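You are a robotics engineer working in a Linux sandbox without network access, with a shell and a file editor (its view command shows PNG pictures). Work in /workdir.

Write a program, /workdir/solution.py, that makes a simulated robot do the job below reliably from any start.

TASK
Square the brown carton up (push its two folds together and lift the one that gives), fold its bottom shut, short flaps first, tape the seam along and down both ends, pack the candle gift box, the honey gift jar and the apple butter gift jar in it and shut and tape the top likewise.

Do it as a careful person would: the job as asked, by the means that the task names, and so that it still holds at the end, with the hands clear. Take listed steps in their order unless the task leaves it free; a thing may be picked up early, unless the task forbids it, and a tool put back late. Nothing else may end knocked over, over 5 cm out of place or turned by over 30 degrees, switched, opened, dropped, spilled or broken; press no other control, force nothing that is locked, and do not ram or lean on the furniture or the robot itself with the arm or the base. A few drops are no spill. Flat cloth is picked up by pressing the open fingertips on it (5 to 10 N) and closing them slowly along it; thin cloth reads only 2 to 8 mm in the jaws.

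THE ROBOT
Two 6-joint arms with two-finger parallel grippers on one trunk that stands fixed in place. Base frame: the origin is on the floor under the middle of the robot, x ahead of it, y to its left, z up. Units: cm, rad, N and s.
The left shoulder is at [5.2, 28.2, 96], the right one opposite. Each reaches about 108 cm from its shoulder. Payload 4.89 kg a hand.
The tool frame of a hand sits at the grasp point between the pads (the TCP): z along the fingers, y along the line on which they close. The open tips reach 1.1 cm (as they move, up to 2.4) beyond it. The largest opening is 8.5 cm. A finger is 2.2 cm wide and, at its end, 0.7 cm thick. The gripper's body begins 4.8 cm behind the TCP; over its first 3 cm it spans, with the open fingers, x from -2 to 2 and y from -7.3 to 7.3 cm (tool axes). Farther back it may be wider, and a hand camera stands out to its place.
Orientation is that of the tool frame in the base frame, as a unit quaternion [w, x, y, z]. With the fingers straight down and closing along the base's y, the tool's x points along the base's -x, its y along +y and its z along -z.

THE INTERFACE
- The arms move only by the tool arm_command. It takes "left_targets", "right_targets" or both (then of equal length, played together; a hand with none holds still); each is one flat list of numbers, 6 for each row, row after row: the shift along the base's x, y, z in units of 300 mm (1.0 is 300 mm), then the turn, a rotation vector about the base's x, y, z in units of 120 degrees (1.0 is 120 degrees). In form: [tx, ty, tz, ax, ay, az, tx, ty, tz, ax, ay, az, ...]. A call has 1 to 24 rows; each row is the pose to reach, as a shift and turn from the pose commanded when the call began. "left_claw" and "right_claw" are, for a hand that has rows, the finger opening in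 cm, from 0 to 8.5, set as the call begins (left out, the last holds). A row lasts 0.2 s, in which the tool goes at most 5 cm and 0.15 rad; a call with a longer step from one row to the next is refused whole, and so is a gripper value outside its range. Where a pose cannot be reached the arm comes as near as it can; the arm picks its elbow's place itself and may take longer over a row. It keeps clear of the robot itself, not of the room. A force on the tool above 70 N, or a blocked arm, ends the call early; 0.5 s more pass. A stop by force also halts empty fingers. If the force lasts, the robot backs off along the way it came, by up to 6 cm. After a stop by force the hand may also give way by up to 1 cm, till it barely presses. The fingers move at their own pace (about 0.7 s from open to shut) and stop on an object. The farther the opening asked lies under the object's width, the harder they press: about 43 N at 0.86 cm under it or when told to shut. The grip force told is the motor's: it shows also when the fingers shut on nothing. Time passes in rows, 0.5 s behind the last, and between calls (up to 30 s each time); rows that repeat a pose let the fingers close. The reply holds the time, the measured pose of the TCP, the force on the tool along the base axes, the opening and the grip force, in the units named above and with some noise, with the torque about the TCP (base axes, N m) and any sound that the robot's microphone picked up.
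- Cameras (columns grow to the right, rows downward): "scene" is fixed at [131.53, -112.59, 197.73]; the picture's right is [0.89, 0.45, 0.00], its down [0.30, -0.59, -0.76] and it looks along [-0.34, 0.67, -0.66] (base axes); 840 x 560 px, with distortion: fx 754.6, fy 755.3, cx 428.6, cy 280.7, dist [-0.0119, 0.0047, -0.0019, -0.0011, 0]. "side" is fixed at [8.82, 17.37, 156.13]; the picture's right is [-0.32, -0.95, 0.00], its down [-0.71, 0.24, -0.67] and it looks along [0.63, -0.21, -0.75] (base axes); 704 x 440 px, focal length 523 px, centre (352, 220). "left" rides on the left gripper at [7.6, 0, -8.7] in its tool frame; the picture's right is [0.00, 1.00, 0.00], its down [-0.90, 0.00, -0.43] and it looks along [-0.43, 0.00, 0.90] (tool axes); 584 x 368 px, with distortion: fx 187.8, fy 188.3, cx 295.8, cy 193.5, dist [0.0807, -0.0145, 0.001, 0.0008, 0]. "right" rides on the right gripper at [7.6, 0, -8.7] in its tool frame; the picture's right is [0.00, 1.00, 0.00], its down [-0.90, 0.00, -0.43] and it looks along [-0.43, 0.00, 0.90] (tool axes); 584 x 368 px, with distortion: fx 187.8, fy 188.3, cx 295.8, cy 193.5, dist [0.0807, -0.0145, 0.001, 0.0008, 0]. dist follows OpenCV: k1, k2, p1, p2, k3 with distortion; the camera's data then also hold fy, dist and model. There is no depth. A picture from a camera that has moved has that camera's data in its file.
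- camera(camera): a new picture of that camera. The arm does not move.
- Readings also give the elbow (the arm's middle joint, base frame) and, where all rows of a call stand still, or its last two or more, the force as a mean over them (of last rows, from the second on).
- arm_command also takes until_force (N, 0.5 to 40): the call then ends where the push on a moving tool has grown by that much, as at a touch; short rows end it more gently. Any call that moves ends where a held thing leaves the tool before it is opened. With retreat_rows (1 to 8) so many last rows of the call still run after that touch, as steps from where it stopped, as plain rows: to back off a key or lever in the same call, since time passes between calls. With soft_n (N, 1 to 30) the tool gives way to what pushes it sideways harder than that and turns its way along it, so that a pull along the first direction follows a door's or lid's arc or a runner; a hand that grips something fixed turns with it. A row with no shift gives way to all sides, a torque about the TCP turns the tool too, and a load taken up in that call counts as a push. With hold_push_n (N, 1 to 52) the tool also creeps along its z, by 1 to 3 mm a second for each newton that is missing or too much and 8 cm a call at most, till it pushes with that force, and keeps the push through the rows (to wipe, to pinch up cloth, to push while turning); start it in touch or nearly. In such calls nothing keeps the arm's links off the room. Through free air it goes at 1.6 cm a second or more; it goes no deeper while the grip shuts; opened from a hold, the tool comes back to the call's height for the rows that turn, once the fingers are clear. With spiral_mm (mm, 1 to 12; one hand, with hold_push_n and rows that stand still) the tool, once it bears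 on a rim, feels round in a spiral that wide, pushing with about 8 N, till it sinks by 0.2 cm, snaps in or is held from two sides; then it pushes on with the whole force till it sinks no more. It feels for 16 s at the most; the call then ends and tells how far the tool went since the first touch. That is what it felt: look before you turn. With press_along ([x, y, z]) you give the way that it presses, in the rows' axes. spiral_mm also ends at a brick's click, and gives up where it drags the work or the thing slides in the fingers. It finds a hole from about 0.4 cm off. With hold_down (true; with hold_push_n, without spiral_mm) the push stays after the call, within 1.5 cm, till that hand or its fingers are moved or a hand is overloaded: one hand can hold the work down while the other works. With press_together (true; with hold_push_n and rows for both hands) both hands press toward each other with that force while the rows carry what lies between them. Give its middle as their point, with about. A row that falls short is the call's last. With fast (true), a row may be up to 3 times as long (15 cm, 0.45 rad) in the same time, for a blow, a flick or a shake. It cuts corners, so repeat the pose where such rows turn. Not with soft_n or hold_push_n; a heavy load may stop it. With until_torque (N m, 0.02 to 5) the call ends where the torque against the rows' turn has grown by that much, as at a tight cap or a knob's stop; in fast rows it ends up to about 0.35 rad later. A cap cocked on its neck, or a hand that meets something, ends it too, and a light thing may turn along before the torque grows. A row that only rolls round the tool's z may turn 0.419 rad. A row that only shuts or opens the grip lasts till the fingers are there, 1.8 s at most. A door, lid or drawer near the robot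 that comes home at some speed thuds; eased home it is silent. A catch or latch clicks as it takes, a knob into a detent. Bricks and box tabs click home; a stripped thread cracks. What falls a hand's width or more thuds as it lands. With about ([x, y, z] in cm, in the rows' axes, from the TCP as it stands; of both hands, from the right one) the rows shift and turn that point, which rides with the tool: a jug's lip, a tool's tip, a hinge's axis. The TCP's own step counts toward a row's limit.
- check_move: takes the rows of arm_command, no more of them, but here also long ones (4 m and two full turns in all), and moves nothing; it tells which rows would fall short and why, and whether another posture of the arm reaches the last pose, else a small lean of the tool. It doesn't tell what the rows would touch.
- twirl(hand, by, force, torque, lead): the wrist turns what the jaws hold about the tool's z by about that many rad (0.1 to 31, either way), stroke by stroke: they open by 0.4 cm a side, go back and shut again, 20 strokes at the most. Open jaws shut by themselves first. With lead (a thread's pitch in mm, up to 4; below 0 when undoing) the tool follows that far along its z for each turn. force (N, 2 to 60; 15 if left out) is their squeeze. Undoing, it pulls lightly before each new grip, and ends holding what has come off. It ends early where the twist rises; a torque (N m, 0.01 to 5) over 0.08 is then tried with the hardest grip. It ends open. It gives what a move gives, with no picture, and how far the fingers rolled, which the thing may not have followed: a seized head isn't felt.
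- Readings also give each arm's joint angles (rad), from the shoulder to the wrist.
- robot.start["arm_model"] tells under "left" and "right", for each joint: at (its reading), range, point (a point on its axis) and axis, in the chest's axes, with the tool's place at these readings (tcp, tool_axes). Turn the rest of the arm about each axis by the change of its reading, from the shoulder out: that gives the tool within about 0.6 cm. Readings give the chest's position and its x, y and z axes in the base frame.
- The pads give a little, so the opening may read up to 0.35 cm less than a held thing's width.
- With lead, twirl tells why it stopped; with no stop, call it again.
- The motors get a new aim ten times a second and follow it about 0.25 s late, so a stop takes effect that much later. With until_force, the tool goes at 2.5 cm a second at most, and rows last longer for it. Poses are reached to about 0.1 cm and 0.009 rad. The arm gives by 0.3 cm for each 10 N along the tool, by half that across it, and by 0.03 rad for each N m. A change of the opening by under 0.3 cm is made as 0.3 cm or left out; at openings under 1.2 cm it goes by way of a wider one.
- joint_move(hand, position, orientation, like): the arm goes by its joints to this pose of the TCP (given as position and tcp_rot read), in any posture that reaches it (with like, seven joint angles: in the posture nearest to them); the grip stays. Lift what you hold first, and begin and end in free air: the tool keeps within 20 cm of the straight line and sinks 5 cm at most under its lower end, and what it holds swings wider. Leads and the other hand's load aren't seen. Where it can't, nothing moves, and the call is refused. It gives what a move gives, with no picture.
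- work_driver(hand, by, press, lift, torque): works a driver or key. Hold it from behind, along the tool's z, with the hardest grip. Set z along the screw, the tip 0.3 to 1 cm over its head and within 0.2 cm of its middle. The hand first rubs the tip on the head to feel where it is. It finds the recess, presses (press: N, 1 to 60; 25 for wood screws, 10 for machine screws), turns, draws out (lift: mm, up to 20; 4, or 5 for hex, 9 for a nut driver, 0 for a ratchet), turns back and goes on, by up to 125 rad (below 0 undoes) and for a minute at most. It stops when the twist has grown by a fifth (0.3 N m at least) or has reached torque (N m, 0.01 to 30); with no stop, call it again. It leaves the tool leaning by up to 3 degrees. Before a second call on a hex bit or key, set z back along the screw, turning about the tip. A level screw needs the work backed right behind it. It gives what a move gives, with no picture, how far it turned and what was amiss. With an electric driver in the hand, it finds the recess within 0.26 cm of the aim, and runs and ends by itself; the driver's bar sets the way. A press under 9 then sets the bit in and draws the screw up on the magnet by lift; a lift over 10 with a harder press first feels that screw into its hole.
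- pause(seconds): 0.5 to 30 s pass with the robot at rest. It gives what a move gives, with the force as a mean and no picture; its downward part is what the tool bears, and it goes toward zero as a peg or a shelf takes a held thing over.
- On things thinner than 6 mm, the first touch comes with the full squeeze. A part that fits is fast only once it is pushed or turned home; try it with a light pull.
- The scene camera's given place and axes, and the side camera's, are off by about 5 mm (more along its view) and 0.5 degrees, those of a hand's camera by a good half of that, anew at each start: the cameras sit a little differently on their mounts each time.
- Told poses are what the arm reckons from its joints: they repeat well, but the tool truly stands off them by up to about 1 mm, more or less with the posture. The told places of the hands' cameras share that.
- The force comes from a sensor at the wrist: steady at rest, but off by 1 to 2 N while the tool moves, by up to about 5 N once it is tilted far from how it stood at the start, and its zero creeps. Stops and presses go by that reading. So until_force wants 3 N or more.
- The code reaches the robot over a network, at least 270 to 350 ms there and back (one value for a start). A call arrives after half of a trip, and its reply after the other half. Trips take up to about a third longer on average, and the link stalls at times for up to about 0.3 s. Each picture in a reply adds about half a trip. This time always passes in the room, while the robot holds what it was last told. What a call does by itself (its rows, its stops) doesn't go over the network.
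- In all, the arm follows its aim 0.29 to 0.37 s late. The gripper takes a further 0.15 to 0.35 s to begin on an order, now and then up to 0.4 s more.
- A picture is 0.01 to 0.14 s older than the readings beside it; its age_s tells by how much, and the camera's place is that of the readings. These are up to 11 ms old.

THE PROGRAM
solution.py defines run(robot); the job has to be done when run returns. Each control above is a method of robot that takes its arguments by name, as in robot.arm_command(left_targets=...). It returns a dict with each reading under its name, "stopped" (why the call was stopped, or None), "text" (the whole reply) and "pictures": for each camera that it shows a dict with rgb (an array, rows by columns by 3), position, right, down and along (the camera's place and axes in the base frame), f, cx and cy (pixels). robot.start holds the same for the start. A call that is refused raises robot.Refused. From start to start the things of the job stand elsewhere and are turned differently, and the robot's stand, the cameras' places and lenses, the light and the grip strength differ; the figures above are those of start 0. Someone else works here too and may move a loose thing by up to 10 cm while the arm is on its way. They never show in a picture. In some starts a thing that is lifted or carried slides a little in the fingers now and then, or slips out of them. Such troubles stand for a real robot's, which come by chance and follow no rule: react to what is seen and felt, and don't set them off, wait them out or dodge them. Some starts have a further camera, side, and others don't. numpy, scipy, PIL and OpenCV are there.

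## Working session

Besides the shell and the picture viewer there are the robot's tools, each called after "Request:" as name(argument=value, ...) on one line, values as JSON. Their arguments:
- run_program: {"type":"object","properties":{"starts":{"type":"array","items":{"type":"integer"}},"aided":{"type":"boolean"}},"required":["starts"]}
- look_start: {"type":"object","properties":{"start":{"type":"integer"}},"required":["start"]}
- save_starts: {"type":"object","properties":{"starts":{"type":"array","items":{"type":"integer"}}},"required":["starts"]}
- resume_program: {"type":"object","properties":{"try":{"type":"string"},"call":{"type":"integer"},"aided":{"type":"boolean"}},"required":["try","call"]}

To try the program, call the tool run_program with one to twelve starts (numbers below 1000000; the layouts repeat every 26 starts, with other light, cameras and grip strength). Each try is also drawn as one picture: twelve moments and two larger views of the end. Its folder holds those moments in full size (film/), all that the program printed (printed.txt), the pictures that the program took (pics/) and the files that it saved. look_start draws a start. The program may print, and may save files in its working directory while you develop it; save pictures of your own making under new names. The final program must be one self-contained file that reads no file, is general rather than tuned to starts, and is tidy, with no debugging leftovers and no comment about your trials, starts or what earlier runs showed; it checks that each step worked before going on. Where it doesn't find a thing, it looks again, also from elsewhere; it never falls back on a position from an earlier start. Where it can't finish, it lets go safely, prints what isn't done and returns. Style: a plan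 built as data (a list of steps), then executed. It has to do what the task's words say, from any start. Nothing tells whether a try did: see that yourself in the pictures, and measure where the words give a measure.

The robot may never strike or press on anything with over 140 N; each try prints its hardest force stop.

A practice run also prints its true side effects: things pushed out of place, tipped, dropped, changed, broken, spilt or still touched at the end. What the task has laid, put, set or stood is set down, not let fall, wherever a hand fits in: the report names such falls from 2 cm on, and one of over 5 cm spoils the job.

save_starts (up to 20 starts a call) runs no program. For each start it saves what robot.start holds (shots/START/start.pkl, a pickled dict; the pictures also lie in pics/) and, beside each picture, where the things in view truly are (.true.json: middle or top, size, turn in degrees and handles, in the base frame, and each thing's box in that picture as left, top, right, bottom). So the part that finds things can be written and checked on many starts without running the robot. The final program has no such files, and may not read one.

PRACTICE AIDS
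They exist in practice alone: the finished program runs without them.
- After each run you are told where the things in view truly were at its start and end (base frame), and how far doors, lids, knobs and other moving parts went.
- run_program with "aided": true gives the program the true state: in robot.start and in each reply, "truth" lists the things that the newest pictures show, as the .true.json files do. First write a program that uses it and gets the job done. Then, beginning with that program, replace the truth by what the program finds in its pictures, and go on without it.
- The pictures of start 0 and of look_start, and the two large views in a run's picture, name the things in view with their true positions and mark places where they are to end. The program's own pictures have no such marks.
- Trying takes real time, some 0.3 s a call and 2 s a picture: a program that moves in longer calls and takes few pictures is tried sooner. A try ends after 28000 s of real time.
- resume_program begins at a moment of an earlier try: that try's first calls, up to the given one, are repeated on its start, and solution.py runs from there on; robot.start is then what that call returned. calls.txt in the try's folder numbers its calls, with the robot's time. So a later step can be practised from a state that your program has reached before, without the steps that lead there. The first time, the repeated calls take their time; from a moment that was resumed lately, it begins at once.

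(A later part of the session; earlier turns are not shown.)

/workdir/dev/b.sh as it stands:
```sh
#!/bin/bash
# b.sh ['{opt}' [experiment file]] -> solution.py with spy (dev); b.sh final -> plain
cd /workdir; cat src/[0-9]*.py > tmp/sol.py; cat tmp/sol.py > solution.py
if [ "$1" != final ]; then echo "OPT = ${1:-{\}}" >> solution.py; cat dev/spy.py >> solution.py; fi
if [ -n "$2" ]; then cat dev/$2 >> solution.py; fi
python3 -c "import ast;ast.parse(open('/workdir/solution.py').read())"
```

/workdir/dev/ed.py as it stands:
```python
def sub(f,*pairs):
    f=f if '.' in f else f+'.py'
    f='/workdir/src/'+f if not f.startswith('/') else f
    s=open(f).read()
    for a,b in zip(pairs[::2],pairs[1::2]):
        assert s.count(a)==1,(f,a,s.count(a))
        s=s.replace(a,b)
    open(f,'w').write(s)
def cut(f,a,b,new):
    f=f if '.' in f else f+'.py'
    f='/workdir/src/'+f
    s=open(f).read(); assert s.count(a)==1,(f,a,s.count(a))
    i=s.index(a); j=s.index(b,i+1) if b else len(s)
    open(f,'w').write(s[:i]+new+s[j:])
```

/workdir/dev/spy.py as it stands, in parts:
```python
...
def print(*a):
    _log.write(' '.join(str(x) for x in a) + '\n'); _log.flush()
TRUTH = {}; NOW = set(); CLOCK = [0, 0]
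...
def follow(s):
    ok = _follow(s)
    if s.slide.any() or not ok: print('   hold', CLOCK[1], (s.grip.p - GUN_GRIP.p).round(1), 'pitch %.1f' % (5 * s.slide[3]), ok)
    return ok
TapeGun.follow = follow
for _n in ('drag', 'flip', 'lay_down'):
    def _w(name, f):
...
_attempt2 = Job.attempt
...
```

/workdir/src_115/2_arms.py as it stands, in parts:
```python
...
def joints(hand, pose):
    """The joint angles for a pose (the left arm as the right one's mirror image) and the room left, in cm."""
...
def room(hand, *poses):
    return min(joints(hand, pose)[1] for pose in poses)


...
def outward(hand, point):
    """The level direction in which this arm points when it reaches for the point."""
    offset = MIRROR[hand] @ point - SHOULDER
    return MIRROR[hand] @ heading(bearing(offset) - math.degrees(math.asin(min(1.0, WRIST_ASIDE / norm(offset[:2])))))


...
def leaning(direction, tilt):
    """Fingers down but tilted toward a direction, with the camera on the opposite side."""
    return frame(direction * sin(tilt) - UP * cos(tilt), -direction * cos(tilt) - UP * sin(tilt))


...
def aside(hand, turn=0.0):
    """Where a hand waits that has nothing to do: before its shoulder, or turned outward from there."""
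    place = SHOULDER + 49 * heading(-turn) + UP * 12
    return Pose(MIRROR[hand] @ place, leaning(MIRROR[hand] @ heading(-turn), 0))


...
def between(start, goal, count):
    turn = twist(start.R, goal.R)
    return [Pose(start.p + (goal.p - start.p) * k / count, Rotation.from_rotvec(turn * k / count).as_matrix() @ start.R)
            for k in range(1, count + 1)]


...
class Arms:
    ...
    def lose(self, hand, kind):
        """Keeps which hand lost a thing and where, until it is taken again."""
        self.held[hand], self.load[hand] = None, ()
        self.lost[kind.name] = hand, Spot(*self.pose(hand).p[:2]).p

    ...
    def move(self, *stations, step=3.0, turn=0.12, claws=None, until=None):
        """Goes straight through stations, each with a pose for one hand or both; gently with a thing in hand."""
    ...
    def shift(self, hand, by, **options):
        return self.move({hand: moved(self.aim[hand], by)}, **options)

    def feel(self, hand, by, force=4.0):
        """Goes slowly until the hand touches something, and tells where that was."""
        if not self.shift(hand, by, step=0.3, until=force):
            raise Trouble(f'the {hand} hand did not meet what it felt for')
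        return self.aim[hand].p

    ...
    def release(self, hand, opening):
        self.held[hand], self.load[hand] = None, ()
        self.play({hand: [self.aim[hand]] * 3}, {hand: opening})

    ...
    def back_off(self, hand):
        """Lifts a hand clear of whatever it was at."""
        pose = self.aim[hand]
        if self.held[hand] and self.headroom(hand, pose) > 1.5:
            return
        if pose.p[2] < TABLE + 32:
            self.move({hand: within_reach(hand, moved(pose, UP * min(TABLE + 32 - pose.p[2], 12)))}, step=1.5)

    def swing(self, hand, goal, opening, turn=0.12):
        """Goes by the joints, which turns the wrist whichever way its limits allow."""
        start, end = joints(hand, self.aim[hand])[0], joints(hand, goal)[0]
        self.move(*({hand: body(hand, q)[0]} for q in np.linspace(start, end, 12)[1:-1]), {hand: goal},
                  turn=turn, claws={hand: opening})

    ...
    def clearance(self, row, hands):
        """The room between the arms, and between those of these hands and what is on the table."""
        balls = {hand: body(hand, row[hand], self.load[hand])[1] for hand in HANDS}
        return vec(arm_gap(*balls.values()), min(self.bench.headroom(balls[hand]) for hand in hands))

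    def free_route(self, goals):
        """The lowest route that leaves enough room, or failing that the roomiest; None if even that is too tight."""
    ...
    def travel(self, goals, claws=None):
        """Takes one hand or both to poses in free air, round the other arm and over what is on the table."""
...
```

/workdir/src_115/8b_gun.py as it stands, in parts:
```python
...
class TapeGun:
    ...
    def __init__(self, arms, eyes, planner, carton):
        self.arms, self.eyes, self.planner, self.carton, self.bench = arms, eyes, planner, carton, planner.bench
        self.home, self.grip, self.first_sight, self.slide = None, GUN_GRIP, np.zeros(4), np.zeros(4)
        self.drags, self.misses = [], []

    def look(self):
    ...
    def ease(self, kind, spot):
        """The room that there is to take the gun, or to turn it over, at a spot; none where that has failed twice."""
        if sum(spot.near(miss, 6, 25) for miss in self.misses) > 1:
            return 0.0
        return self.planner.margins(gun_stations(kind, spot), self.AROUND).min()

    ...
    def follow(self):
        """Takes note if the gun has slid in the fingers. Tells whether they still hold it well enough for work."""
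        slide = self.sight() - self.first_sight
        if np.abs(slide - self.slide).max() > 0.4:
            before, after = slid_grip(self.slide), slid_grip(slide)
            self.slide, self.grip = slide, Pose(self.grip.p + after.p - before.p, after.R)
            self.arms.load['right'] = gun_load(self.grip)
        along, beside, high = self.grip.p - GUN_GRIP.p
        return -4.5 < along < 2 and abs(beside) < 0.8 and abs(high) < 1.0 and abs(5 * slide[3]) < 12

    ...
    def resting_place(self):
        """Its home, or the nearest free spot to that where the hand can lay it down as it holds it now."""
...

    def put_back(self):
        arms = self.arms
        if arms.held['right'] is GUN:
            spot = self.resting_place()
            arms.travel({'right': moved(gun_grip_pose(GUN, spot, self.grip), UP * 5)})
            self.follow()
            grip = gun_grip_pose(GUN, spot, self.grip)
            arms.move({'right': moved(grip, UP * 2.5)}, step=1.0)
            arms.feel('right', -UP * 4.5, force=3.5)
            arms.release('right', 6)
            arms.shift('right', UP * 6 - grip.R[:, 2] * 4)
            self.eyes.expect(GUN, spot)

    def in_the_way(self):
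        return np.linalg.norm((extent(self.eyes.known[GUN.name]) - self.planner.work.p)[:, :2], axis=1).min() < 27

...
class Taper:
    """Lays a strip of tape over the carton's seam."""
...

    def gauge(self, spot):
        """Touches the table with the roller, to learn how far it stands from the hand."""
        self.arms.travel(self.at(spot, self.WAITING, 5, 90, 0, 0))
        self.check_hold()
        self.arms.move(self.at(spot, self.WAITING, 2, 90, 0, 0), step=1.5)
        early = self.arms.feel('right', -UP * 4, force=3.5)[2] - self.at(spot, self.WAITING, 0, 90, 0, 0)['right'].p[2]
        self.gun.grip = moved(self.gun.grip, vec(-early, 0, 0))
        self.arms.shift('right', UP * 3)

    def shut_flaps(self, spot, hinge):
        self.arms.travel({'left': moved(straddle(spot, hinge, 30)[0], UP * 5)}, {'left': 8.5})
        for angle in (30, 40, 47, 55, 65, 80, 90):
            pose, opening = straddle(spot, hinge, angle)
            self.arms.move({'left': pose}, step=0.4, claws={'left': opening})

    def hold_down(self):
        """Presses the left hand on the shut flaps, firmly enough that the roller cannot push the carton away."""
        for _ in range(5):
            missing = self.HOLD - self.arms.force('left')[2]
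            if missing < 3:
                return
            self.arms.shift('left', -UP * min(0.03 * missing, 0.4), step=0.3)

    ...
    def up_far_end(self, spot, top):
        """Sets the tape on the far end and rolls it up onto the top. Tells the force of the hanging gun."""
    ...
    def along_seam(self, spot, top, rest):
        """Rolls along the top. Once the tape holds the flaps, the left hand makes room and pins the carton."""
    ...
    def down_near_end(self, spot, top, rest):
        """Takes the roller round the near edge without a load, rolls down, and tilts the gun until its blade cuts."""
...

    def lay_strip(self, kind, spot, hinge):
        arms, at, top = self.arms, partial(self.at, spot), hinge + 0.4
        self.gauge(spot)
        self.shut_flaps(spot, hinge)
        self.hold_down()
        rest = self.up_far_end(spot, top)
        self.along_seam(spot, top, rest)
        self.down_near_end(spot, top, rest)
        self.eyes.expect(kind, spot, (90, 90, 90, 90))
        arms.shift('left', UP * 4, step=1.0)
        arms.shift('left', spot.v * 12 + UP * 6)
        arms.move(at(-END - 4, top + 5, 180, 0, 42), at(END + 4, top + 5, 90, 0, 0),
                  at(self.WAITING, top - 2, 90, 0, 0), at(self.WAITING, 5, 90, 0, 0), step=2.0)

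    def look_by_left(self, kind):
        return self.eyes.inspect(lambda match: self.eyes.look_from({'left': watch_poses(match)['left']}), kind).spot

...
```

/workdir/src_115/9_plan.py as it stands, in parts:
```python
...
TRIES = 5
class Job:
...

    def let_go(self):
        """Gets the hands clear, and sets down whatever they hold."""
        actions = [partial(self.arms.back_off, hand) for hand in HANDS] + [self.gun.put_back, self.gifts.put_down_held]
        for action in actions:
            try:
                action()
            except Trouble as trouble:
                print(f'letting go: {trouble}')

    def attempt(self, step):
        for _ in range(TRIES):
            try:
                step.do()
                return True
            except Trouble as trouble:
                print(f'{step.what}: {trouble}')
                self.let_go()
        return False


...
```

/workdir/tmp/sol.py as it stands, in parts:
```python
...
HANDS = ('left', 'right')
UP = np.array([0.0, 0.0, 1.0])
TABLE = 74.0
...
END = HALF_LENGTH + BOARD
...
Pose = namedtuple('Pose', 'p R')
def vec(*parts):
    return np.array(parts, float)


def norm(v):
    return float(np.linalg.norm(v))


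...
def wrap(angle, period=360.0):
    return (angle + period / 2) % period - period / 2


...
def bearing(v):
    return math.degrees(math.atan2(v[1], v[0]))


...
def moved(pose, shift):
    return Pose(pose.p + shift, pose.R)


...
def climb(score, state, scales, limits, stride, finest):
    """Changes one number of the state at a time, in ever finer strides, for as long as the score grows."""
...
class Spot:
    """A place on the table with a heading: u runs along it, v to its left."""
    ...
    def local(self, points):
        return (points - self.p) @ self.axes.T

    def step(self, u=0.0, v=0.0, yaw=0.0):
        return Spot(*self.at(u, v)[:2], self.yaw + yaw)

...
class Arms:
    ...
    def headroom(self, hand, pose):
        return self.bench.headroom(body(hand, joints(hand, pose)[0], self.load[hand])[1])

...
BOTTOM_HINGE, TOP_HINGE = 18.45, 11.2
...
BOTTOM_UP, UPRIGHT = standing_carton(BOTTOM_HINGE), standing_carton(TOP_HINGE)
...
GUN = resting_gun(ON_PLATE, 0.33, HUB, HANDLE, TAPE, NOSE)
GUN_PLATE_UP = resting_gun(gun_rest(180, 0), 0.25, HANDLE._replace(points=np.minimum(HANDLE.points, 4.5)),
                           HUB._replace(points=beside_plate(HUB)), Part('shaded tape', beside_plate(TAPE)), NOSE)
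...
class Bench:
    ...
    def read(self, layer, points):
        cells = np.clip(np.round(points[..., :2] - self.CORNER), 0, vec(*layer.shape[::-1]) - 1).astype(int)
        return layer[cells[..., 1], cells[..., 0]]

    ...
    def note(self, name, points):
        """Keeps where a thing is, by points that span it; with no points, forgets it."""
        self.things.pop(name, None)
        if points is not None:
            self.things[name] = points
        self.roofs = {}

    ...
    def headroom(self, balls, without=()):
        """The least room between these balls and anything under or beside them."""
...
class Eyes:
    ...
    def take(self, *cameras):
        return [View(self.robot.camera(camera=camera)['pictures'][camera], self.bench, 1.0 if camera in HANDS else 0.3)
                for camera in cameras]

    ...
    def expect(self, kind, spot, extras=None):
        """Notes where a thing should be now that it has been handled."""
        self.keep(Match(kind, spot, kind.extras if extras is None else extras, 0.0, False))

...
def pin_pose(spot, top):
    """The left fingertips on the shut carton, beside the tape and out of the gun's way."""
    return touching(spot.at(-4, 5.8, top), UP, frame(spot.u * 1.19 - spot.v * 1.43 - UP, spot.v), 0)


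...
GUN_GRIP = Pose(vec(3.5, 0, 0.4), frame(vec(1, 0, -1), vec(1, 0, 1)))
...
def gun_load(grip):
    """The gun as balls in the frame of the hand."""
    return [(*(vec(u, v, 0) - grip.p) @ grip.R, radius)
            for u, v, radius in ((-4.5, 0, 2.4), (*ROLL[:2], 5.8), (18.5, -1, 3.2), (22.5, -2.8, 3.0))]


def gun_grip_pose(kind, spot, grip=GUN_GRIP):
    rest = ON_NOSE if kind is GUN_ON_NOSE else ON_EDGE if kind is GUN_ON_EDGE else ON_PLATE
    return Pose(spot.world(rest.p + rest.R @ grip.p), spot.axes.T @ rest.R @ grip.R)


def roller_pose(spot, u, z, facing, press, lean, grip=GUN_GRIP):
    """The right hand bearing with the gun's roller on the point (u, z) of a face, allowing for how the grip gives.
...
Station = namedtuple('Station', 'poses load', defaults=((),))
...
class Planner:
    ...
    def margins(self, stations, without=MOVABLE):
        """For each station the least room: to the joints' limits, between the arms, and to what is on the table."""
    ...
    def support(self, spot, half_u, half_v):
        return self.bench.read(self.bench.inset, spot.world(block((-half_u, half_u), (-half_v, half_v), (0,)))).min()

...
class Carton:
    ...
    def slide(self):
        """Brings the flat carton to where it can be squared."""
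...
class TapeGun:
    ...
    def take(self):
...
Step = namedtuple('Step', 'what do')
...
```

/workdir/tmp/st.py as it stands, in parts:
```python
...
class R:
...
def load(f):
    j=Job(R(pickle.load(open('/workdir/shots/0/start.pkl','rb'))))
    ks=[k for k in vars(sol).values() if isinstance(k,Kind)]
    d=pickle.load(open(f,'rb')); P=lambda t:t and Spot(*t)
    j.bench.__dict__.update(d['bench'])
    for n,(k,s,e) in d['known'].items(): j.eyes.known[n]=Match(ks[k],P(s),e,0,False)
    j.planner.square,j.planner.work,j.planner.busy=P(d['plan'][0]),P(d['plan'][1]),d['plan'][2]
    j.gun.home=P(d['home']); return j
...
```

```bash
cd /workdir; cat dev/ed.py; python3 - <<'EOF'
import sys; sys.path.insert(0,'dev')
def sub(f,a,b):
    p='/workdir/src/'+f; s=open(p).read(); assert s.count(a)==1,(f,a,s.count(a)); open(p,'w').write(s.replace(a,b))
g='8b_gun.py'
sub(g,"""        self.drags, self.misses = [], []
""","""        self.drags, self.misses, self.dangles = [], [], False
""")
sub(g,"""        if np.abs(slide - self.slide).max() > 0.4:
""","""        self.dangles = norm(slide[:3]) > 5.5
        if self.dangles:
            return False
        if np.abs(slide - self.slide).max() > 0.4:
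""")
a=open('src/'+g).read(); i=a.index("    def put_back(self):"); k=a.index("    def in_the_way(self):")
open('src/'+g,'w').write(a[:i]+'''    def carry_home(self):
        arms, spot = self.arms, self.resting_place()
        arms.travel({'right': moved(gun_grip_pose(GUN, spot, self.grip), UP * 5)})
        self.follow()
        grip = gun_grip_pose(GUN, spot, self.grip)
        arms.move({'right': moved(grip, UP * 2.5)}, step=1.0)
        arms.feel('right', -UP * 4.5, force=3.5)
        arms.release('right', 6)
        arms.shift('right', UP * 6 - grip.R[:, 2] * 4)
        self.eyes.expect(GUN, spot)

    def place_below(self, place):
        """A spot near this place with room to lay the gun plate up, and to turn it over afterward."""
        below = Spot(*place[:2], bearing(outward('right', place))).step(-11)

        def worth(change):
            spot = below.step(*change)
            return min(self.clearance(spot), self.ease(GUN_PLATE_UP, spot), 6) - 0.02 * norm(change * (1, 1, 0.3))

        return below.step(*climb(worth, vec(0, 0, 0), (1, 1, 3), [(-40, 40)] * 3, 8, 2))

    def let_down(self):
        """Stands a gun that hangs by the end of its handle on its roller, and lets it pivot down onto the table."""
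        arms = self.arms
        arms.shift('right', UP * 8, step=0.5)
        spot = self.place_below(arms.aim['right'].p)
        arms.travel({'right': Pose(spot.at(11, 0, 35), leaning(spot.u, 50))})
        length = arms.feel('right', -UP * 20, force=3.5)[2] - TABLE
        path = [{'right': Pose(spot.at(u, 0, share * length), leaning(spot.u, tilt))}
                for u, share, tilt in ((5, 0.97, 60), (0, 0.68, 50), (-3.5, 0.4, 40), (-5, 0.13, 30))]
        arms.move(*path, step=0.7, turn=0.05, claws={'right': 1.7})
        arms.lose('right', GUN)
        arms.release('right', 6)
        arms.shift('right', UP * 8 - spot.u * 4)

    def put_back(self):
        if self.arms.held['right'] is GUN:
            self.follow()
            if self.dangles:
                self.let_down()
            else:
                self.carry_home()

'''+a[k:])
sub(g,"""    def gauge(self, spot):
""",'''    def lane(self, spot):
        """The line along which the gun is carried past the carton: away from the table's edge, if there is room."""
        def worth(inward):
            lane, planner = spot.step(0, inward), self.gun.planner
            waiting = Station(self.at(lane, self.WAITING, 0, 90, 0, 0), gun_load(self.gun.grip))
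            to_edge = planner.support(lane.step(self.WAITING), 0, 16)
            return min(to_edge, planner.margins([waiting], ('table',))[0], 6) - 0.2 * inward

        return spot.step(0, max((0, 4, 8, 12), key=worth))

    def gauge(self, spot):
''')
a=open('src/'+g).read(); i=a.index("    def lay_strip(self"); k=a.index("    def look_by_left")
open('src/'+g,'w').write(a[:i]+'''    def withdraw(self, lane, top):
        """Takes the left hand off the carton, and the gun back over it to where it began."""
        arms, at = self.arms, partial(self.at, lane)
        arms.shift('left', UP * 4, step=1.0)
        arms.shift('left', lane.v * 12 + UP * 6)
        arms.travel({'left': aside('left', 20)})
        arms.move(at(-END - 4, top + 5, 180, 0, 42), at(END + 4, top + 5, 90, 0, 0),
                  at(self.WAITING, top - 2, 90, 0, 0), at(self.WAITING, 5, 90, 0, 0), step=2.0)

    def lay_strip(self, kind, spot, hinge):
        lane, top = self.lane(spot), hinge + 0.4
        self.gauge(lane)
        self.shut_flaps(spot, hinge)
        self.hold_down()
        rest = self.up_far_end(spot, top)
        self.along_seam(spot, top, rest)
        self.down_near_end(spot, top, rest)
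        self.eyes.expect(kind, spot, (90, 90, 90, 90))
        self.withdraw(lane, top)

'''+a[k:])
sub('2_arms.py',"""    def swing(self, hand, goal""",'''    def unload(self, hand):
        """Lowers what a hand still holds where it is, and lets go once that bears on something."""
        if self.held[hand]:
            self.feel(hand, UP * (TABLE + 1 - self.aim[hand].p[2]))
            self.release(hand, 8.5)
            self.back_off(hand)

    def swing(self, hand, goal''')
a=open('src/9_plan.py').read(); i=a.index("    def let_go(self):"); k=a.index("    def attempt(")
open('src/9_plan.py','w').write(a[:i]+'''    def let_go(self, for_good=False):
        """Gets the hands clear, and sets down whatever they hold: for good, even where it does not belong."""
        actions = [partial(self.arms.back_off, hand) for hand in HANDS] + [self.gun.put_back, self.gifts.put_down_held]
        actions += [partial(self.arms.unload, hand) for hand in HANDS if for_good]
        for action in actions:
            try:
                action()
            except Trouble as trouble:
                print(f'letting go: {trouble}')

'''+a[k:])
sub('9_plan.py',"""        for _ in range(TRIES):""","""        for count in range(1, TRIES + 1):""")
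sub('9_plan.py',"""                self.let_go()
""","""                self.let_go(for_good=count == TRIES)
""")
EOF
dev/b.sh final; cat > tmp/t68.py <<'EOF'
from st import *
best={}
for d in sorted(glob.glob('/workdir/runs/*_start*')):
    n=int(d.split('start')[-1]); fs=glob.glob(d+'/state_*.pkl')
    if len(fs)>=13: best[n%26]=fs
for n in sorted(best):
  line=[]
  for what,hinge in (('tape the bottom',BOTTOM_HINGE),('tape the top',TOP_HINGE)):
    f=[f for f in best[n] if pickle.load(open(f,'rb'))['what']==what]
    if not f: continue
    j=load(f[0]); w=j.planner.work; top=hinge+.4; a=j.arms; W=Taper.WAITING
    j.bench.note(GUN.name,None); a.load['right']=gun_load(GUN_GRIP)
    lane=j.taper.lane(w)
    j.eyes.expect(BOTTOM_UP if hinge>15 else UPRIGHT,w,(90,)*4)
    a.aim['right']=roller_pose(w,-END-4,top-5.4,180,0,42); a.aim['left']=moved(pin_pose(w,top),w.v*12+UP*9)
    rows=a.free_route({'left':aside('left',20)})
    path=[roller_pose(lane,*p) for p in ((-END-4,top+5,180,0,42),(END+4,top+5,90,0,0),(W,top-2,90,0,0),(W,5,90,0,0))]
    ps=[q for x,y in zip([a.aim['right']]+path,path) for q in between(x,y,6)]
    cl=np.min([a.clearance({'left':joints('left',aside('left',20))[0],'right':joints('right',q)[0]},['right']) for q in ps[3:]],axis=0)
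    t=time.time(); s=j.gun.place_below(moved(path[-1],UP*8).p); t=time.time()-t
    line.append('in %d rows %s cl %s below %s %.0f cl %.1f ease %.1f %.1fs'%(round(w.local(lane.p)[1]),rows and len(rows),cl.round(0),w.local(s.p).round(0)[:2],wrap(s.yaw-w.yaw),j.gun.clearance(s),j.gun.ease(GUN_PLATE_UP,s),t))
  print(n,*line,sep=' | ')
EOF
cd tmp; python3 t68.py
```

```text
def sub(f,*pairs):
    f=f if '.' in f else f+'.py'
    f='/workdir/src/'+f if not f.startswith('/') else f
    s=open(f).read()
    for a,b in zip(pairs[::2],pairs[1::2]):
        assert s.count(a)==1,(f,a,s.count(a))
        s=s.replace(a,b)
    open(f,'w').write(s)
def cut(f,a,b,new):
    f=f if '.' in f else f+'.py'
    f='/workdir/src/'+f
    s=open(f).read(); assert s.count(a)==1,(f,a,s.count(a))
    i=s.index(a); j=s.index(b,i+1) if b else len(s)
    open(f,'w').write(s[:i]+new+s[j:])
0 | in 12 rows 22 cl [11.  3.] below [27.  4.] 76 cl 6.5 ease 6.4 0.1s
1 | in 8 rows 21 cl [11.  3.] below [26. -0.] 74 cl 6.5 ease 6.4 0.1s | in 8 rows 21 cl [11.  3.] below [26. -0.] 74 cl 6.5 ease 6.4 0.1s
2 | in 8 rows 21 cl [12.  3.] below [26. -0.] 72 cl 6.5 ease 6.4 0.1s | in 8 rows 21 cl [12.  3.] below [26. -0.] 72 cl 6.5 ease 6.4 0.1s
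3 | in 8 rows 21 cl [12.  3.] below [26. -3.] 72 cl 6.4 ease 6.4 0.1s | in 8 rows 21 cl [12.  3.] below [26. -3.] 72 cl 6.4 ease 6.4 0.1s
4 | in 0 rows 22 cl [12.  0.] below [21. -7.] 45 cl -5.5 ease -5.0 0.1s
5 | in 12 rows 22 cl [11.  3.] below [28.  5.] 76 cl 8.5 ease 6.4 0.1s | in 12 rows 22 cl [11.  3.] below [27.  4.] 76 cl 6.5 ease 6.4 0.1s
6 | in 12 rows 22 cl [10.  3.] below [28.  5.] 77 cl 6.5 ease 6.4 0.1s | in 12 rows 22 cl [10.  3.] below [27.  4.] 77 cl 6.5 ease 6.4 0.1s
7 | in 12 rows 22 cl [11.  3.] below [28.  5.] 76 cl 6.5 ease 6.4 0.1s | in 12 rows 22 cl [11.  3.] below [27.  4.] 76 cl 6.5 ease 6.4 0.1s
8 | in 8 rows 21 cl [12.  3.] below [26. -0.] 72 cl 6.5 ease 6.4 0.1s | in 8 rows 21 cl [12.  3.] below [26. -0.] 72 cl 6.5 ease 6.4 0.1s
9 | in 12 rows 22 cl [11.  3.] below [27.  1.] 76 cl 6.5 ease 6.4 0.1s | in 12 rows 22 cl [10.  3.] below [27.  4.] 76 cl 6.5 ease 6.4 0.1s
10 | in 8 rows 21 cl [12.  3.] below [26. -0.] 72 cl 6.5 ease 6.4 0.1s
11 | in 8 rows 21 cl [12.  3.] below [26. -0.] 72 cl 6.5 ease 6.4 0.1s | in 8 rows 21 cl [12.  3.] below [26. -0.] 72 cl 6.5 ease 6.4 0.1s
12 | in 8 rows 21 cl [12.  3.] below [26. -6.] 71 cl 6.4 ease 6.4 0.1s | in 8 rows 21 cl [13.  3.] below [26. -6.] 71 cl 6.4 ease 6.4 0.1s
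13 | in 4 rows 23 cl [12.  1.] below [ 39. -43.] 53 cl 6.5 ease 6.2 0.1s
14 | in 8 rows 22 cl [11.  3.] below [26. -0.] 74 cl 6.5 ease 6.4 0.1s | in 8 rows 22 cl [11.  3.] below [26. -0.] 74 cl 6.5 ease 6.4 0.1s
15 | in 12 rows 22 cl [10.  3.] below [27. -2.] 76 cl 6.4 ease 6.4 0.1s | in 12 rows 22 cl [10.  3.] below [27. -2.] 76 cl 6.4 ease 6.4 0.1s
16 | in 8 rows 21 cl [11.  3.] below [27. -3.] 74 cl 6.5 ease 6.4 0.1s | in 8 rows 21 cl [11.  3.] below [27. -3.] 74 cl 6.5 ease 6.4 0.1s
17 | in 12 rows 22 cl [11.  3.] below [27.  4.] 76 cl 6.5 ease 6.4 0.1s
18 | in 8 rows 21 cl [11.  3.] below [26. -0.] 73 cl 6.5 ease 6.4 0.1s | in 8 rows 21 cl [12.  3.] below [26. -0.] 73 cl 6.5 ease 6.4 0.1s
19 | in 12 rows 22 cl [11.  3.] below [28. -0.] 82 cl 6.4 ease 7.3 0.1s | in 12 rows 24 cl [11.  3.] below [28. -0.] 82 cl 6.4 ease 7.3 0.1s
20 | in 4 rows 21 cl [13.  3.] below [27. -6.] 69 cl 6.5 ease 6.4 0.1s
21 | in 8 rows 21 cl [11.  3.] below [26. -0.] 74 cl 6.5 ease 6.4 0.1s | in 8 rows 21 cl [11.  3.] below [26. -0.] 74 cl 6.5 ease 6.4 0.1s
22 | in 8 rows 21 cl [12.  3.] below [26. -3.] 72 cl 6.4 ease 6.4 0.1s | in 8 rows 21 cl [12.  3.] below [26. -3.] 72 cl 6.4 ease 6.4 0.1s
23 | in 8 rows 21 cl [12.  3.] below [29. -3.] 72 cl 7.0 ease 7.9 0.1s | in 8 rows 23 cl [13.  3.] below [29. -3.] 72 cl 7.0 ease 7.9 0.1s
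24 | in 12 rows 22 cl [10.  3.] below [27.  4.] 77 cl 6.5 ease 6.4 0.1s | in 12 rows 22 cl [10.  3.] below [27.  4.] 77 cl 6.5 ease 6.4 0.1s
25 | in 12 rows 22 cl [11.  3.] below [27.  4.] 76 cl 6.5 ease 6.4 0.1s | in 12 rows 22 cl [11.  3.] below [27.  4.] 76 cl 6.5 ease 6.4 0.1s
```

```bash
cd /workdir; python3 - <<'EOF'
import sys; sys.path.insert(0,'dev')
from ed import *
sub('8b_gun',"""        return below.step(*climb(worth, vec(0, 0, 0), (1, 1, 3), [(-40, 40)] * 3, 8, 2))
""","""        changes = [climb(worth, vec(0, beside, 0), (1, 1, 3), [(-50, 50)] * 3, 8, 2) for beside in (-35, 0, 35)]
        return below.step(*max(changes, key=worth))
""")
cut('8b_gun',"    def withdraw(self","    def lay_strip",'''    def withdraw(self, spot, lane, top):
        """Takes the left hand off the carton, and the gun back past it to where it began."""
        arms, at = self.arms, partial(self.at, lane)
        arms.shift('left', UP * 4, step=1.0)
        arms.shift('left', spot.v * 12 + lane.p - spot.p + UP * 6)
        arms.move(at(-END - 4, top + 5, 180, 0, 42), at(END + 4, top + 5, 90, 0, 0),
                  at(self.WAITING, top - 2, 90, 0, 0), at(self.WAITING, 5, 90, 0, 0), step=2.0)

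''')
sub('8b_gun',"self.withdraw(lane, top)","self.withdraw(spot, lane, top)")
EOF
dev/b.sh final; cd tmp; python3 - <<'EOF'
s=open('t68.py').read()
s=s.replace("w.v*12+UP*9)","w.v*12+lane.p-w.p+UP*9)").replace("rows=a.free_route({'left':aside('left',20)})","rows=None").replace("joints('left',aside('left',20))[0]","joints('left',a.aim['left'])[0]")
s=s.replace("rows and len(rows)","(round(a.headroom('left',a.aim['left'])),round(room('left',a.aim['left'])))").replace("ps[3:]","ps").replace("below %s %.0f cl %.1f ease %.1f %.1fs","%s %.0f %.0f %.0f %.0f")
open('t68.py','w').write(s)
EOF
python3 t68.py
```

```text
0 | in 12 rows (7, -1) cl [2. 2.] [26.  1.] 76 6 6 0
1 | in 8 rows (10, 1) cl [4. 2.] [26. -0.] 74 6 6 0 | in 8 rows (8, 1) cl [4. 2.] [26. -0.] 74 6 6 0
2 | in 8 rows (15, 2) cl [5. 2.] [26.  5.] 84 6 6 0 | in 8 rows (10, 2) cl [5. 2.] [26.  5.] 78 6 6 0
3 | in 8 rows (20, 2) cl [5. 2.] [26. -3.] 72 6 6 0 | in 8 rows (18, 2) cl [6. 2.] [26. -3.] 72 6 6 0
4 | in 0 rows (12, 4) cl [8. 0.] [ 29. -51.] 69 4 4 0
5 | in 12 rows (5, -2) cl [1. 2.] [27.  3.] 76 7 6 0 | in 12 rows (2, -2) cl [2. 2.] [27.  4.] 76 6 6 0
6 | in 12 rows (26, -2) cl [1. 2.] [28.  3.] 77 6 6 0 | in 12 rows (18, -2) cl [2. 2.] [27.  4.] 77 6 6 0
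7 | in 12 rows (21, -2) cl [1. 2.] [27.  3.] 76 8 6 0 | in 12 rows (18, -2) cl [2. 2.] [27.  4.] 76 6 6 0
8 | in 8 rows (10, 2) cl [5. 0.] [27. -1.] 72 6 6 0 | in 8 rows (7, 2) cl [6. 0.] [27.  2.] 72 6 6 0
9 | in 12 rows (4, -1) cl [2. 2.] [27.  1.] 76 6 6 0 | in 12 rows (1, -1) cl [2. 2.] [27.  4.] 76 6 6 0
10 | in 8 rows (10, 2) cl [6. 2.] [27.  2.] 72 6 6 0
11 | in 8 rows (11, 2) cl [5. 0.] [26. -0.] 72 6 6 0 | in 8 rows (8, 2) cl [6. 0.] [26. -0.] 72 6 6 0
12 | in 8 rows (5, 3) cl [6. 2.] [27. -4.] 71 6 6 0 | in 8 rows (2, 3) cl [7. 2.] [27.  2.] 71 6 6 0
13 | in 4 rows (17, 3) cl [6. 1.] [ 40. -45.] 47 6 6 0
14 | in 8 rows (9, 0) cl [3. 2.] [26.  0.] 74 6 6 0 | in 8 rows (7, 0) cl [4. 2.] [26.  0.] 74 6 6 0
15 | in 12 rows (7, -2) cl [1. 2.] [27. -1.] 76 6 6 0 | in 12 rows (6, -2) cl [2. 2.] [27. -1.] 76 6 6 0
16 | in 8 rows (10, 0) cl [4. 2.] [26. -2.] 74 6 6 0 | in 8 rows (8, 0) cl [4. 2.] [26. -2.] 74 6 6 0
17 | in 12 rows (11, -1) cl [2. 2.] [26.  1.] 76 6 6 0
18 | in 8 rows (6, 1) cl [5. 2.] [26. -0.] 73 6 6 0 | in 8 rows (3, 1) cl [5. 2.] [26. -0.] 73 6 6 0
19 | in 12 rows (1, -1) cl [2. 2.] [25. -0.] 82 6 6 0 | in 12 rows (-7, -1) cl [2. 2.] [25. -0.] 82 6 6 0
20 | in 4 rows (14, 5) cl [8. 2.] [27. -6.] 69 6 6 0
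21 | in 8 rows (6, 0) cl [4. 2.] [26. -0.] 74 6 6 0 | in 8 rows (3, 0) cl [4. 2.] [26. -0.] 74 6 6 0
22 | in 8 rows (9, 2) cl [5. 2.] [26. -3.] 72 6 6 0 | in 8 rows (6, 2) cl [5. 2.] [26. -3.] 72 6 6 0
23 | in 8 rows (2, 2) cl [6. 2.] [27. -4.] 72 6 6 0 | in 8 rows (-2, 2) cl [6. 2.] [27. -4.] 72 6 6 0
24 | in 12 rows (7, -2) cl [1. 2.] [27.  4.] 77 6 6 0 | in 12 rows (3, -2) cl [1. 2.] [26.  4.] 77 6 6 0
25 | in 12 rows (8, -1) cl [2. 2.] [26.  1.] 76 6 6 0 | in 12 rows (5, -1) cl [2. 2.] [27.  4.] 76 6 6 0
```

```bash
cd /workdir; python3 - <<'EOF'
import sys; sys.path.insert(0,'dev')
from ed import *
sub('8b_gun',"""        arms.shift('left', spot.v * 12 + lane.p - spot.p + UP * 6)
""","""        arms.shift('left', lane.v * 12 + UP * 6)
        arms.travel({'left': aside('left', 20)})
""","def withdraw(self, spot, lane, top)","def withdraw(self, lane, top)","self.withdraw(spot, lane, top)","self.withdraw(lane, top)")
s=open('dev/spy.py').read()
s=s.replace("for _n in ('drag', 'flip', 'lay_down'):","for _n in ('drag', 'flip', 'lay_down', 'let_down'):").replace("if s.slide.any() or not ok: print('   hold', CLOCK[1],","if s.slide.any() or not ok: print('   hold', CLOCK[1], 'DANGLES' * int(s.dangles),")
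open('dev/spy.py','w').write(s)
EOF
cat > dev/x_end.py <<'EOF'

def experiment(job):
    a = job.arms
    a.held['right'] = GUN; a.load['right'] = gun_load(GUN_GRIP); job.gun.home = job.eyes.spot(GUN); job.bench.note(GUN.name, None)
    job.let_go()
    job.eyes.take('scene'); g = TRUTH['red tape gun']; print('lies', job.planner.work.local(vec(*g['centre'])).round(1), g['tilt'])
    _attempt2(job, Step('tape again', partial(job.taper.tape, BOTTOM_UP, BOTTOM_HINGE)))
    _attempt2(job, Step('tidy', job.gun.tidy))
EOF
dev/b.sh '{"resume": ("071_start44", 150), "state": 150}' x_end.py; cat dev/lg.sh
```

```text
#!/bin/bash
# lg.sh [n] [grep pattern]: logs of the newest n runs
for d in $(ls -d /workdir/runs/*/ | tail -${1:-1}); do echo "## $(basename $d)"; grep -E "${2:-.}" $d/log.txt | cut -c1-200; done
```

Request:
resume_program(try="115_start226", call=150, aided=true)

```text
start 226: the program ran to its end; ended at 790 s after 162 calls; force stops 0; side effects: none; picture: runs/117_start226/film.png
truly, at the start (base frame, cm): brown carton middle [72.0, -9.8, 74.2], turned -39.0 degrees; candle gift box middle [52.3, 15.0, 75.6], turned 80.0 degrees; brown carton inside top [68.8, -13.6, 81.8], turned -39.0 degrees; honey gift jar middle [37.5, 8.6, 77.0], turned 74.0 degrees; apple butter gift jar middle [46.7, 2.0, 77.0], turned -151.0 degrees; brown carton back bottom flap middle [77.6, -26.5, 75.1], turned to 0.0 degrees (shut 90.0, open 0.0); brown carton right bottom flap middle [80.6, -28.5, 74.4], turned to -0.0 degrees (shut 90.0, open 0.0); brown carton front bottom flap middle [66.0, -17.0, 74.2], turned to 0.0 degrees (shut 90.0, open 0.0); brown carton left bottom flap middle [63.6, -14.5, 74.8], turned to 0.0 degrees (shut 90.0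, open 0.0); brown carton back wall middle [83.6, -19.3, 75.1], turned to 178.0 degrees (shut 90.0, open 0.0); brown carton right wall middle [86.3, -21.5, 74.4], turned to 2.0 degrees (shut 90.0, open 0.0); brown carton left top flap middle [75.0, -0.6, 74.8], turned to 0.0 degrees (shut 90.0, open 0.0); brown carton left wall middle [69.3, -7.5, 74.8], turned to 2.0 degrees (shut 90.0, open 0.0)
truly, at the end (base frame, cm): brown carton middle [59.8, -14.9, 87.1], turned -45.0 degrees; candle gift box middle [56.1, 24.1, 75.6], turned -180.0 degrees; brown carton inside top [65.3, -9.5, 92.1], turned -45.0 degrees; honey gift jar middle [37.5, 8.6, 77.0], turned 74.0 degrees; apple butter gift jar middle [40.1, 22.0, 77.0], turned -131.0 degrees; brown carton left bottom flap middle [60.1, -4.4, 92.1], turned to 92.9 degrees (shut 90.0, open 0.0); brown carton left wall middle [57.5, -1.6, 87.1], turned to 89.1 degrees (shut 90.0, open 0.0); brown carton front bottom flap middle [62.6, -12.2, 92.7], turned to 90.4 degrees (shut 90.0, open 0.0); brown carton back bottom flap middle [68.2, -6.9, 92.7], turned to 90.4 degrees (shut 90.0, open 0.0); red tape gun middle [108.4, -30.6, 76.9], turned 40.0 degrees; brown carton left top flap middle [57.5, -1.6, 78.2], turned to -0.0 degrees (shut 90.0, open 0.0); brown carton back wall middle [70.9, -4.3, 87.1], turned to 90.9 degrees (shut 90.0, open 0.0); brown carton right bottom flap middle [70.6, -14.8, 92.2], turned to 91.6 degrees (shut 90.0, open 0.0); brown carton front top flap middle [59.8, -14.9, 77.8], turned to 0.0 degrees (shut 90.0, open 0.0); brown carton back top flap middle [70.9, -4.3, 77.8], turned to 1.0 degrees (shut 90.0, open 0.0); brown carton right wall middle [73.3, -17.5, 87.1], turned to 89.1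 degrees (shut 90.0, open 0.0)
truly, parts that move: brown carton back bottom flap turns from 90 (shut) to 0 (open) degrees: 0 at the start, 0 to 90.4 on the way, 90.4 at the end; brown carton right bottom flap turns from 90 (shut) to 0 (open) degrees: -0 at the start, -0 to 91.8 on the way, 91.6 at the end; brown carton front bottom flap turns from 90 (shut) to 0 (open) degrees: 0 at the start, 0 to 90.5 on the way, 90.4 at the end; brown carton left bottom flap turns from 90 (shut) to 0 (open) degrees: 0 at the start, 0 to 92.9 on the way, 92.9 at the end; brown carton back wall turns from 90 (shut) to 0 (open) degrees: 178 at the start, 90.3 to 178 on the way, 90.9 at the end; brown carton right wall turns from 90 (shut) to 0 (open) degrees: 2 at the start, 2 to 89.7 on the way, 89.1 at the end; brown carton left top flap turns from 90 (shut) to 0 (open) degrees: 0 at the start, 0 to 0 on the way, -0 at the end; brown carton left wall turns from 90 (shut) to 0 (open) degrees: 2 at the start, 2 to 89.7 on the way, 89.1 at the end
```

```bash
cd /workdir; dev/lg.sh 1 | cut -c1-150 | head -40; grep -n "let_down\|withdraw" runs/117_start226/forces.txt | cut -c1-220; dev/b.sh '{"resume": ("107_start22", 162), "state": 150}' x_end.py
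```

```text
## 117_start226
   hold 152 DANGLES [0. 0. 0.] pitch 0.0 False
   do 152 let_down
lies [31.7  7.   2.7] 176
== tape again call 161 t 424
   see 163 botup 65.2 -10.1 -46 [90, 90, 58, 54] s476.24 err -0.3 0.4 0 [93, 89, 53, 53]
   see 167 gun-plate 83.9 -29.4 31  s123.84 err -0.1 -0.1 -2 tilt 176
   seek 167 tape gun True
   see 171 gun-plate 84.2 -29.2 30  s149.65 err -0.4 -0.1 -1 tilt 176
   do 172 flip
   see 174 gun-plate 84.2 -29.4 31  s62.86 err -0.3 0.0 -2 tilt 176
   see 192 gun 84.3 -29.7 30  s298.36 err -0.3 0.1 1 tilt 0
   see 194 gun 84.4 -29.5 30  s143.07 err -0.4 0.1 1 tilt 0
   see 211 botup 65.1 -9.9 -45 [90, 68, 56, 56] s939.56 err -0.1 0.4 -1 [93, 89, 53, 53]
   see 215 gun 102.3 -37.8 40  s295.82 err -0.3 0.0 1 tilt 0
   see 217 gun 102.4 -37.8 40  s141.46 err -0.4 0.1 1 tilt 0
   see 225 botup 65.3 -10.0 -45 [90, 68, 56, 56] s466.97 err -0.3 0.4 -1 [93, 89, 53, 53]
   hold 295  [-0.3 -0.1  0.2] pitch 0.7 True
   hold 300  [-0.2 -0.  -0.1] pitch -3.5 True
   see 308 botup 65.1 -9.9 -44 [40, 90, 90, 90] s950.86 err -0.1 0.5 -1 [93, 92, 90, 90]
== tidy call 308 t 780
   see 312 gun 102.7 -37.8 40  s298.61 err -0.4 0.0 0 tilt 0
Not done: tape the bottom; lay the carton on its side; stand it on its bottom; spread the long top flaps; pack the candle gift box; pack the honey gif
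2:153 397 put_back.let_down l [-18.7  -1.   32. ] F[ 1  0 -1] w8.5 g0 r [28.1 -1.4 34.1] F[ 0  1 -5] w2.3 g42 
3:154 402 let_down.travel l [-18.6  -1.   32. ] F[ 1  0 -1] w8.5 g0 r [30.5  8.5 34.4] F[ 1  1 -5] w2.3 g42 
4:155 406 let_down.feel l [-18.7  -1.   32. ] F[ 1  0 -1] w8.5 g0 r [30.5  8.4 30.7] F[ 1  2 -3] w2.2 g42 stopped in row 15 (right hand): the force on the tool change
5:156 411 put_back.let_down l [-18.7  -1.   32. ] F[ 1  0 -1] w8.5 g0 r [27.4 -2.1 21. ] F[1 1 0] w2.2 g21 
6:157 418 put_back.let_down l [-18.7  -1.   32. ] F[ 1  0 -1] w8.5 g0 r [26.1 -6.6  5.9] F[1 2 0] w2.2 g22 
7:158 420 put_back.let_down l [-18.7  -1.   32. ] F[ 1 -1 -1] w8.5 g0 r [26.  -6.9  4.3] F[-1  3  8] w2.2 g22 
8:159 422 let_down.release l [-18.7  -1.   32. ] F[ 1 -1 -1] w8.5 g0 r [26.  -6.9  4.3] F[1 1 0] w6.1 g0 
9:160 424 put_back.let_down l [-18.7  -1.   32. ] F[ 1 -1  0] w8.5 g0 r [ 25.  -10.8  11.9] F[ 1  1 -1] w6.1 g0 
114:288 714 lay_strip.withdraw l [-5.   6.5 23.7] F[1 0 0] w0.0 g34 r [-26.6  -1.3  30.1] F[ 1  2 -5] w2.2 g42 
115:289 716 lay_strip.withdraw l [-5.  18.6 29.8] F[1 0 0] w0.0 g33 r [-26.6  -1.3  30.1] F[ 2  2 -5] w2.2 g42 
116:290 722 withdraw.travel l [-34.2  35.8  31.2] F[ 1 -1  0] w0.0 g34 r [-26.6  -1.3  30.1] F[ 1  2 -5] w2.2 g42 
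117:291 726 withdraw.travel l [-57.4  38.4  33.7] F[0 0 0] w0.0 g34 r [-26.6  -1.3  30.1] F[ 1  2 -5] w2.2 g41 
118:292 732 lay_strip.withdraw l [-57.3  38.4  33.7] F[0 0 0] w0.0 g34 r [-7.4 10.7 42.3] F[ 0  2 -5] w2.2 g42 
119:293 738 lay_strip.withdraw l [-57.3  38.4  33.7] F[0 0 0] w0.0 g33 r [25.9 10.7 39.3] F[ 0  1 -4] w2.2 g42 
120:294 741 lay_strip.withdraw l [-57.3  38.4  33.7] F[0 0 0] w0.0 g34 r [28.2 10.7 25.8] F[ 1  1 -4] w2.2 g42 
```

Request:
resume_program(try="115_start230", call=162, aided=true)

```text
start 230: the program ran to its end; ended at 1029 s after 248 calls; force stops 0; side effects: none; picture: runs/118_start230/film.png
truly, at the start (base frame, cm): brown carton middle [80.0, -13.8, 74.2], turned -50.0 degrees; candle gift box middle [68.2, 12.0, 75.6], turned -73.0 degrees; brown carton inside top [76.1, -17.0, 81.8], turned -50.0 degrees; honey gift jar middle [60.7, 3.6, 77.0], turned 127.0 degrees; apple butter gift jar middle [50.9, 4.9, 77.0], turned -138.0 degrees; brown carton left bottom flap middle [70.8, -16.9, 74.8], turned to 0.0 degrees (shut 90.0, open 0.0); brown carton front bottom flap middle [72.7, -19.8, 74.2], turned to 0.0 degrees (shut 90.0, open 0.0); brown carton back bottom flap middle [82.3, -31.4, 75.1], turned to 0.0 degrees (shut 90.0, open 0.0); brown carton left wall middle [77.7, -11.1, 74.8], turned to 2.0 degrees (shut 90.0, open 0.0); brown carton right bottom flap middle [84.9, -33.8, 74.4], turned to -0.0 degrees (shut 90.0, open 0.0); brown carton back wall middle [89.5, -25.4, 75.1], turned to 178.0 degrees (shut 90.0, open 0.0); brown carton right wall middle [91.8, -28.1, 74.4], turned to 2.0 degrees (shut 90.0, open 0.0); brown carton left top flap middle [84.6, -5.4, 74.8], turned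 to 0.0 degrees (shut 90.0, open 0.0)
truly, at the end (base frame, cm): brown carton middle [59.3, -13.9, 87.1], turned -46.0 degrees; candle gift box middle [70.1, 23.9, 75.6], turned 0.0 degrees; brown carton inside top [64.8, -8.6, 92.1], turned -46.0 degrees; honey gift jar middle [54.3, 19.9, 77.0], turned 148.0 degrees; apple butter gift jar middle [40.1, 13.9, 77.0], turned -137.0 degrees; brown carton left bottom flap middle [59.8, -3.5, 92.3], turned to 90.6 degrees (shut 90.0, open 0.0); brown carton left wall middle [57.2, -0.7, 87.1], turned to 88.6 degrees (shut 90.0, open 0.0); brown carton front bottom flap middle [62.0, -11.3, 92.7], turned to 90.3 degrees (shut 90.0, open 0.0); brown carton back bottom flap middle [67.9, -6.2, 92.7], turned to 90.4 degrees (shut 90.0, open 0.0); red tape gun middle [97.8, -20.0, 76.9], turned 52.0 degrees; brown carton left top flap middle [57.2, -0.7, 78.2], turned to 0.4 degrees (shut 90.0, open 0.0); brown carton back wall middle [70.6, -3.6, 87.1], turned to 91.4 degrees (shut 90.0, open 0.0); brown carton right wall middle [72.7, -16.8, 87.1], turned to 88.6 degrees (shut 90.0, open 0.0); brown carton right bottom flap middle [70.1, -14.0, 92.2], turned to 92.2 degrees (shut 90.0, open 0.0); brown carton right top flap middle [72.6, -16.8, 78.2], turned to 0.5 degrees (shut 90.0, open 0.0); brown carton front top flap middle [59.3, -13.9, 77.8], turned to 0.1 degrees (shut 90.0, open 0.0)
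truly, parts that move: brown carton left bottom flap turns from 90 (shut) to 0 (open) degrees: 0 at the start, 0 to 147.7 on the way, 90.6 at the end; brown carton front bottom flap turns from 90 (shut) to 0 (open) degrees: 0 at the start, 0 to 90.4 on the way, 90.3 at the end; brown carton back bottom flap turns from 90 (shut) to 0 (open) degrees: 0 at the start, 0 to 90.4 on the way, 90.4 at the end; brown carton left wall turns from 90 (shut) to 0 (open) degrees: 2 at the start, 2 to 133.5 on the way, 88.6 at the end; brown carton right bottom flap turns from 90 (shut) to 0 (open) degrees: -0 at the start, -0.1 to 152 on the way, 92.2 at the end; brown carton back wall turns from 90 (shut) to 0 (open) degrees: 178 at the start, 46.5 to 178 on the way, 91.4 at the end; brown carton right wall turns from 90 (shut) to 0 (open) degrees: 2 at the start, 2 to 133.5 on the way, 88.6 at the end; brown carton left top flap turns from 90 (shut) to 0 (open) degrees: 0 at the start, 0 to 0.4 on the way, 0.4 at the end
```

```bash
cd /workdir; dev/lg.sh 1 | cut -c1-150 | head -50; grep -n "let_down" runs/118_start230/forces.txt | cut -c1-220
```

```text
## 118_start230
   hold 164 DANGLES [0. 0. 0.] pitch 0.0 False
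   do 164 let_down
lies [30.6  7.3  2.7] 176
== tape again call 173 t 451
   see 175 botup 65.0 -8.7 -47 [51, 90, 58, 52] s523.14 err -0.1 -0.2 0 [90, 92, 53, 53]
   see 179 gun-plate 83.5 -28.4 32  s124.12 err -0.7 -0.3 -2 tilt 176
   seek 179 tape gun True
   see 183 gun-plate 83.7 -28.3 31  s152.59 err -0.9 -0.3 -1 tilt 176
   do 184 flip
   see 186 gun-plate 83.2 -29.0 32  s62.88 err -0.1 0.0 -2 tilt 176
   see 204 gun 83.6 -28.6 31  s304.44 err -0.8 -0.1 1 tilt 0
   see 206 gun 83.4 -29.1 31  s143.14 err -0.3 0.2 1 tilt 0
   see 224 botup 64.6 -8.6 -48 [83, 90, 60, 50] s943.29 err 0.4 0.1 1 [90, 92, 53, 53]
   see 228 gun 102.5 -48.9 54  s274.17 err -0.7 0.2 1 tilt 0
   see 231 gun 102.2 -49.3 54  s138.12 err -0.2 0.2 1 tilt 0
   see 239 botup 65.1 -8.7 -47 [79, 68, 58, 54] s497.38 err -0.1 -0.3 0 [90, 92, 53, 53]
   !! 306 lay_strip.withdraw ['SLIP z 34 43', 'heard: thud']
tape again: the tape gun has slipped from the right hand
   see 309 botup 65.2 -8.7 -46 [80, 74, 90, 90] s511.09 err -0.1 -0.2 0 [91, 92, 90, 90]
   see 313 gun-plate 94.9 -37.7 164  s94.32 
   seek 313 tape gun True
   see 317 gun-plate 94.7 -38.1 162  s102.94 err -0.0 0.3 -2 tilt 176
   do 318 drag
   see 331 gun-plate 113.0 -33.0 164  s81.17 err -0.2 0.1 -2 tilt 176
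   see 335 gun-plate 113.3 -32.9 164  s98.44 err 0.1 0.2 -2 tilt 176
   do 336 drag
   see 349 gun-plate 101.4 -32.8 96  s115.96 err -0.9 -0.2 -1 tilt 176
   see 353 gun-plate 101.4 -32.8 95  s122.39 err -0.9 -0.2 -0 tilt 176
   do 354 drag
   see 366 gun-plate 93.8 -26.9 52  s160.52 err -1.0 -0.3 0 tilt 176
   do 367 flip
   see 369 gun-plate 93.5 -27.8 53  s60.58 err -0.1 -0.0 -1 tilt 176
   see 387 gun 93.9 -27.7 52  s295.37 err -0.8 -0.0 1 tilt 0
   see 389 gun 93.6 -28.2 52  s140.29 err -0.3 0.1 1 tilt 0
   hold 398  [-0.1 -0.   0.3] pitch 2.5 True
   see 406 botup 64.7 -8.4 -48 [66, 90, 89, 88] s944.89 err 0.4 -0.1 2 [91, 92, 90, 90]
== tidy call 406 t 1019
   see 410 gun 93.9 -27.9 51  s297.60 err -0.8 -0.0 1 tilt 0
Not done: tape the bottom; lay the carton on its side; stand it on its bottom; spread the long top flaps; pack the candle gift box; pack the honey gif
2:165 427 put_back.let_down l [-19.8   1.1  32. ] F[1 1 0] w8.5 g0 r [27.  -1.9 34.1] F[-1 -2 -4] w2.2 g43 
3:166 430 let_down.travel l [-19.8   1.1  32. ] F[1 1 0] w8.5 g0 r [29.2  8.  34.5] F[ 0 -2 -4] w2.2 g43 
4:167 434 let_down.feel l [-19.8   1.1  32. ] F[1 1 0] w8.5 g0 r [29.2  8.1 30.9] F[ 0 -2 -1] w2.2 g43 stopped in row 14 (right hand): the force on the tool change
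5:168 440 put_back.let_down l [-19.8   1.1  32. ] F[1 1 0] w8.5 g0 r [26.3 -2.7 21.2] F[ 0 -3  0] w2.2 g26 
6:169 445 put_back.let_down l [-19.8   1.1  32. ] F[1 1 0] w8.5 g0 r [25.  -7.1  6. ] F[-1 -2  0] w2.2 g26 
7:170 447 put_back.let_down l [-19.9   1.1  32. ] F[1 1 0] w8.5 g0 r [25.  -7.5  4.1] F[-1  0  2] w2.2 g26 
8:171 449 let_down.release l [-19.9   1.1  32. ] F[1 1 0] w8.5 g0 r [25.  -7.4  4. ] F[ 0 -1  0] w6.1 g0 
9:172 451 put_back.let_down l [-19.8   1.1  32. ] F[1 1 0] w8.5 g0 r [ 23.8 -11.3  12. ] F[ 0 -1  0] w6.1 g0 
```

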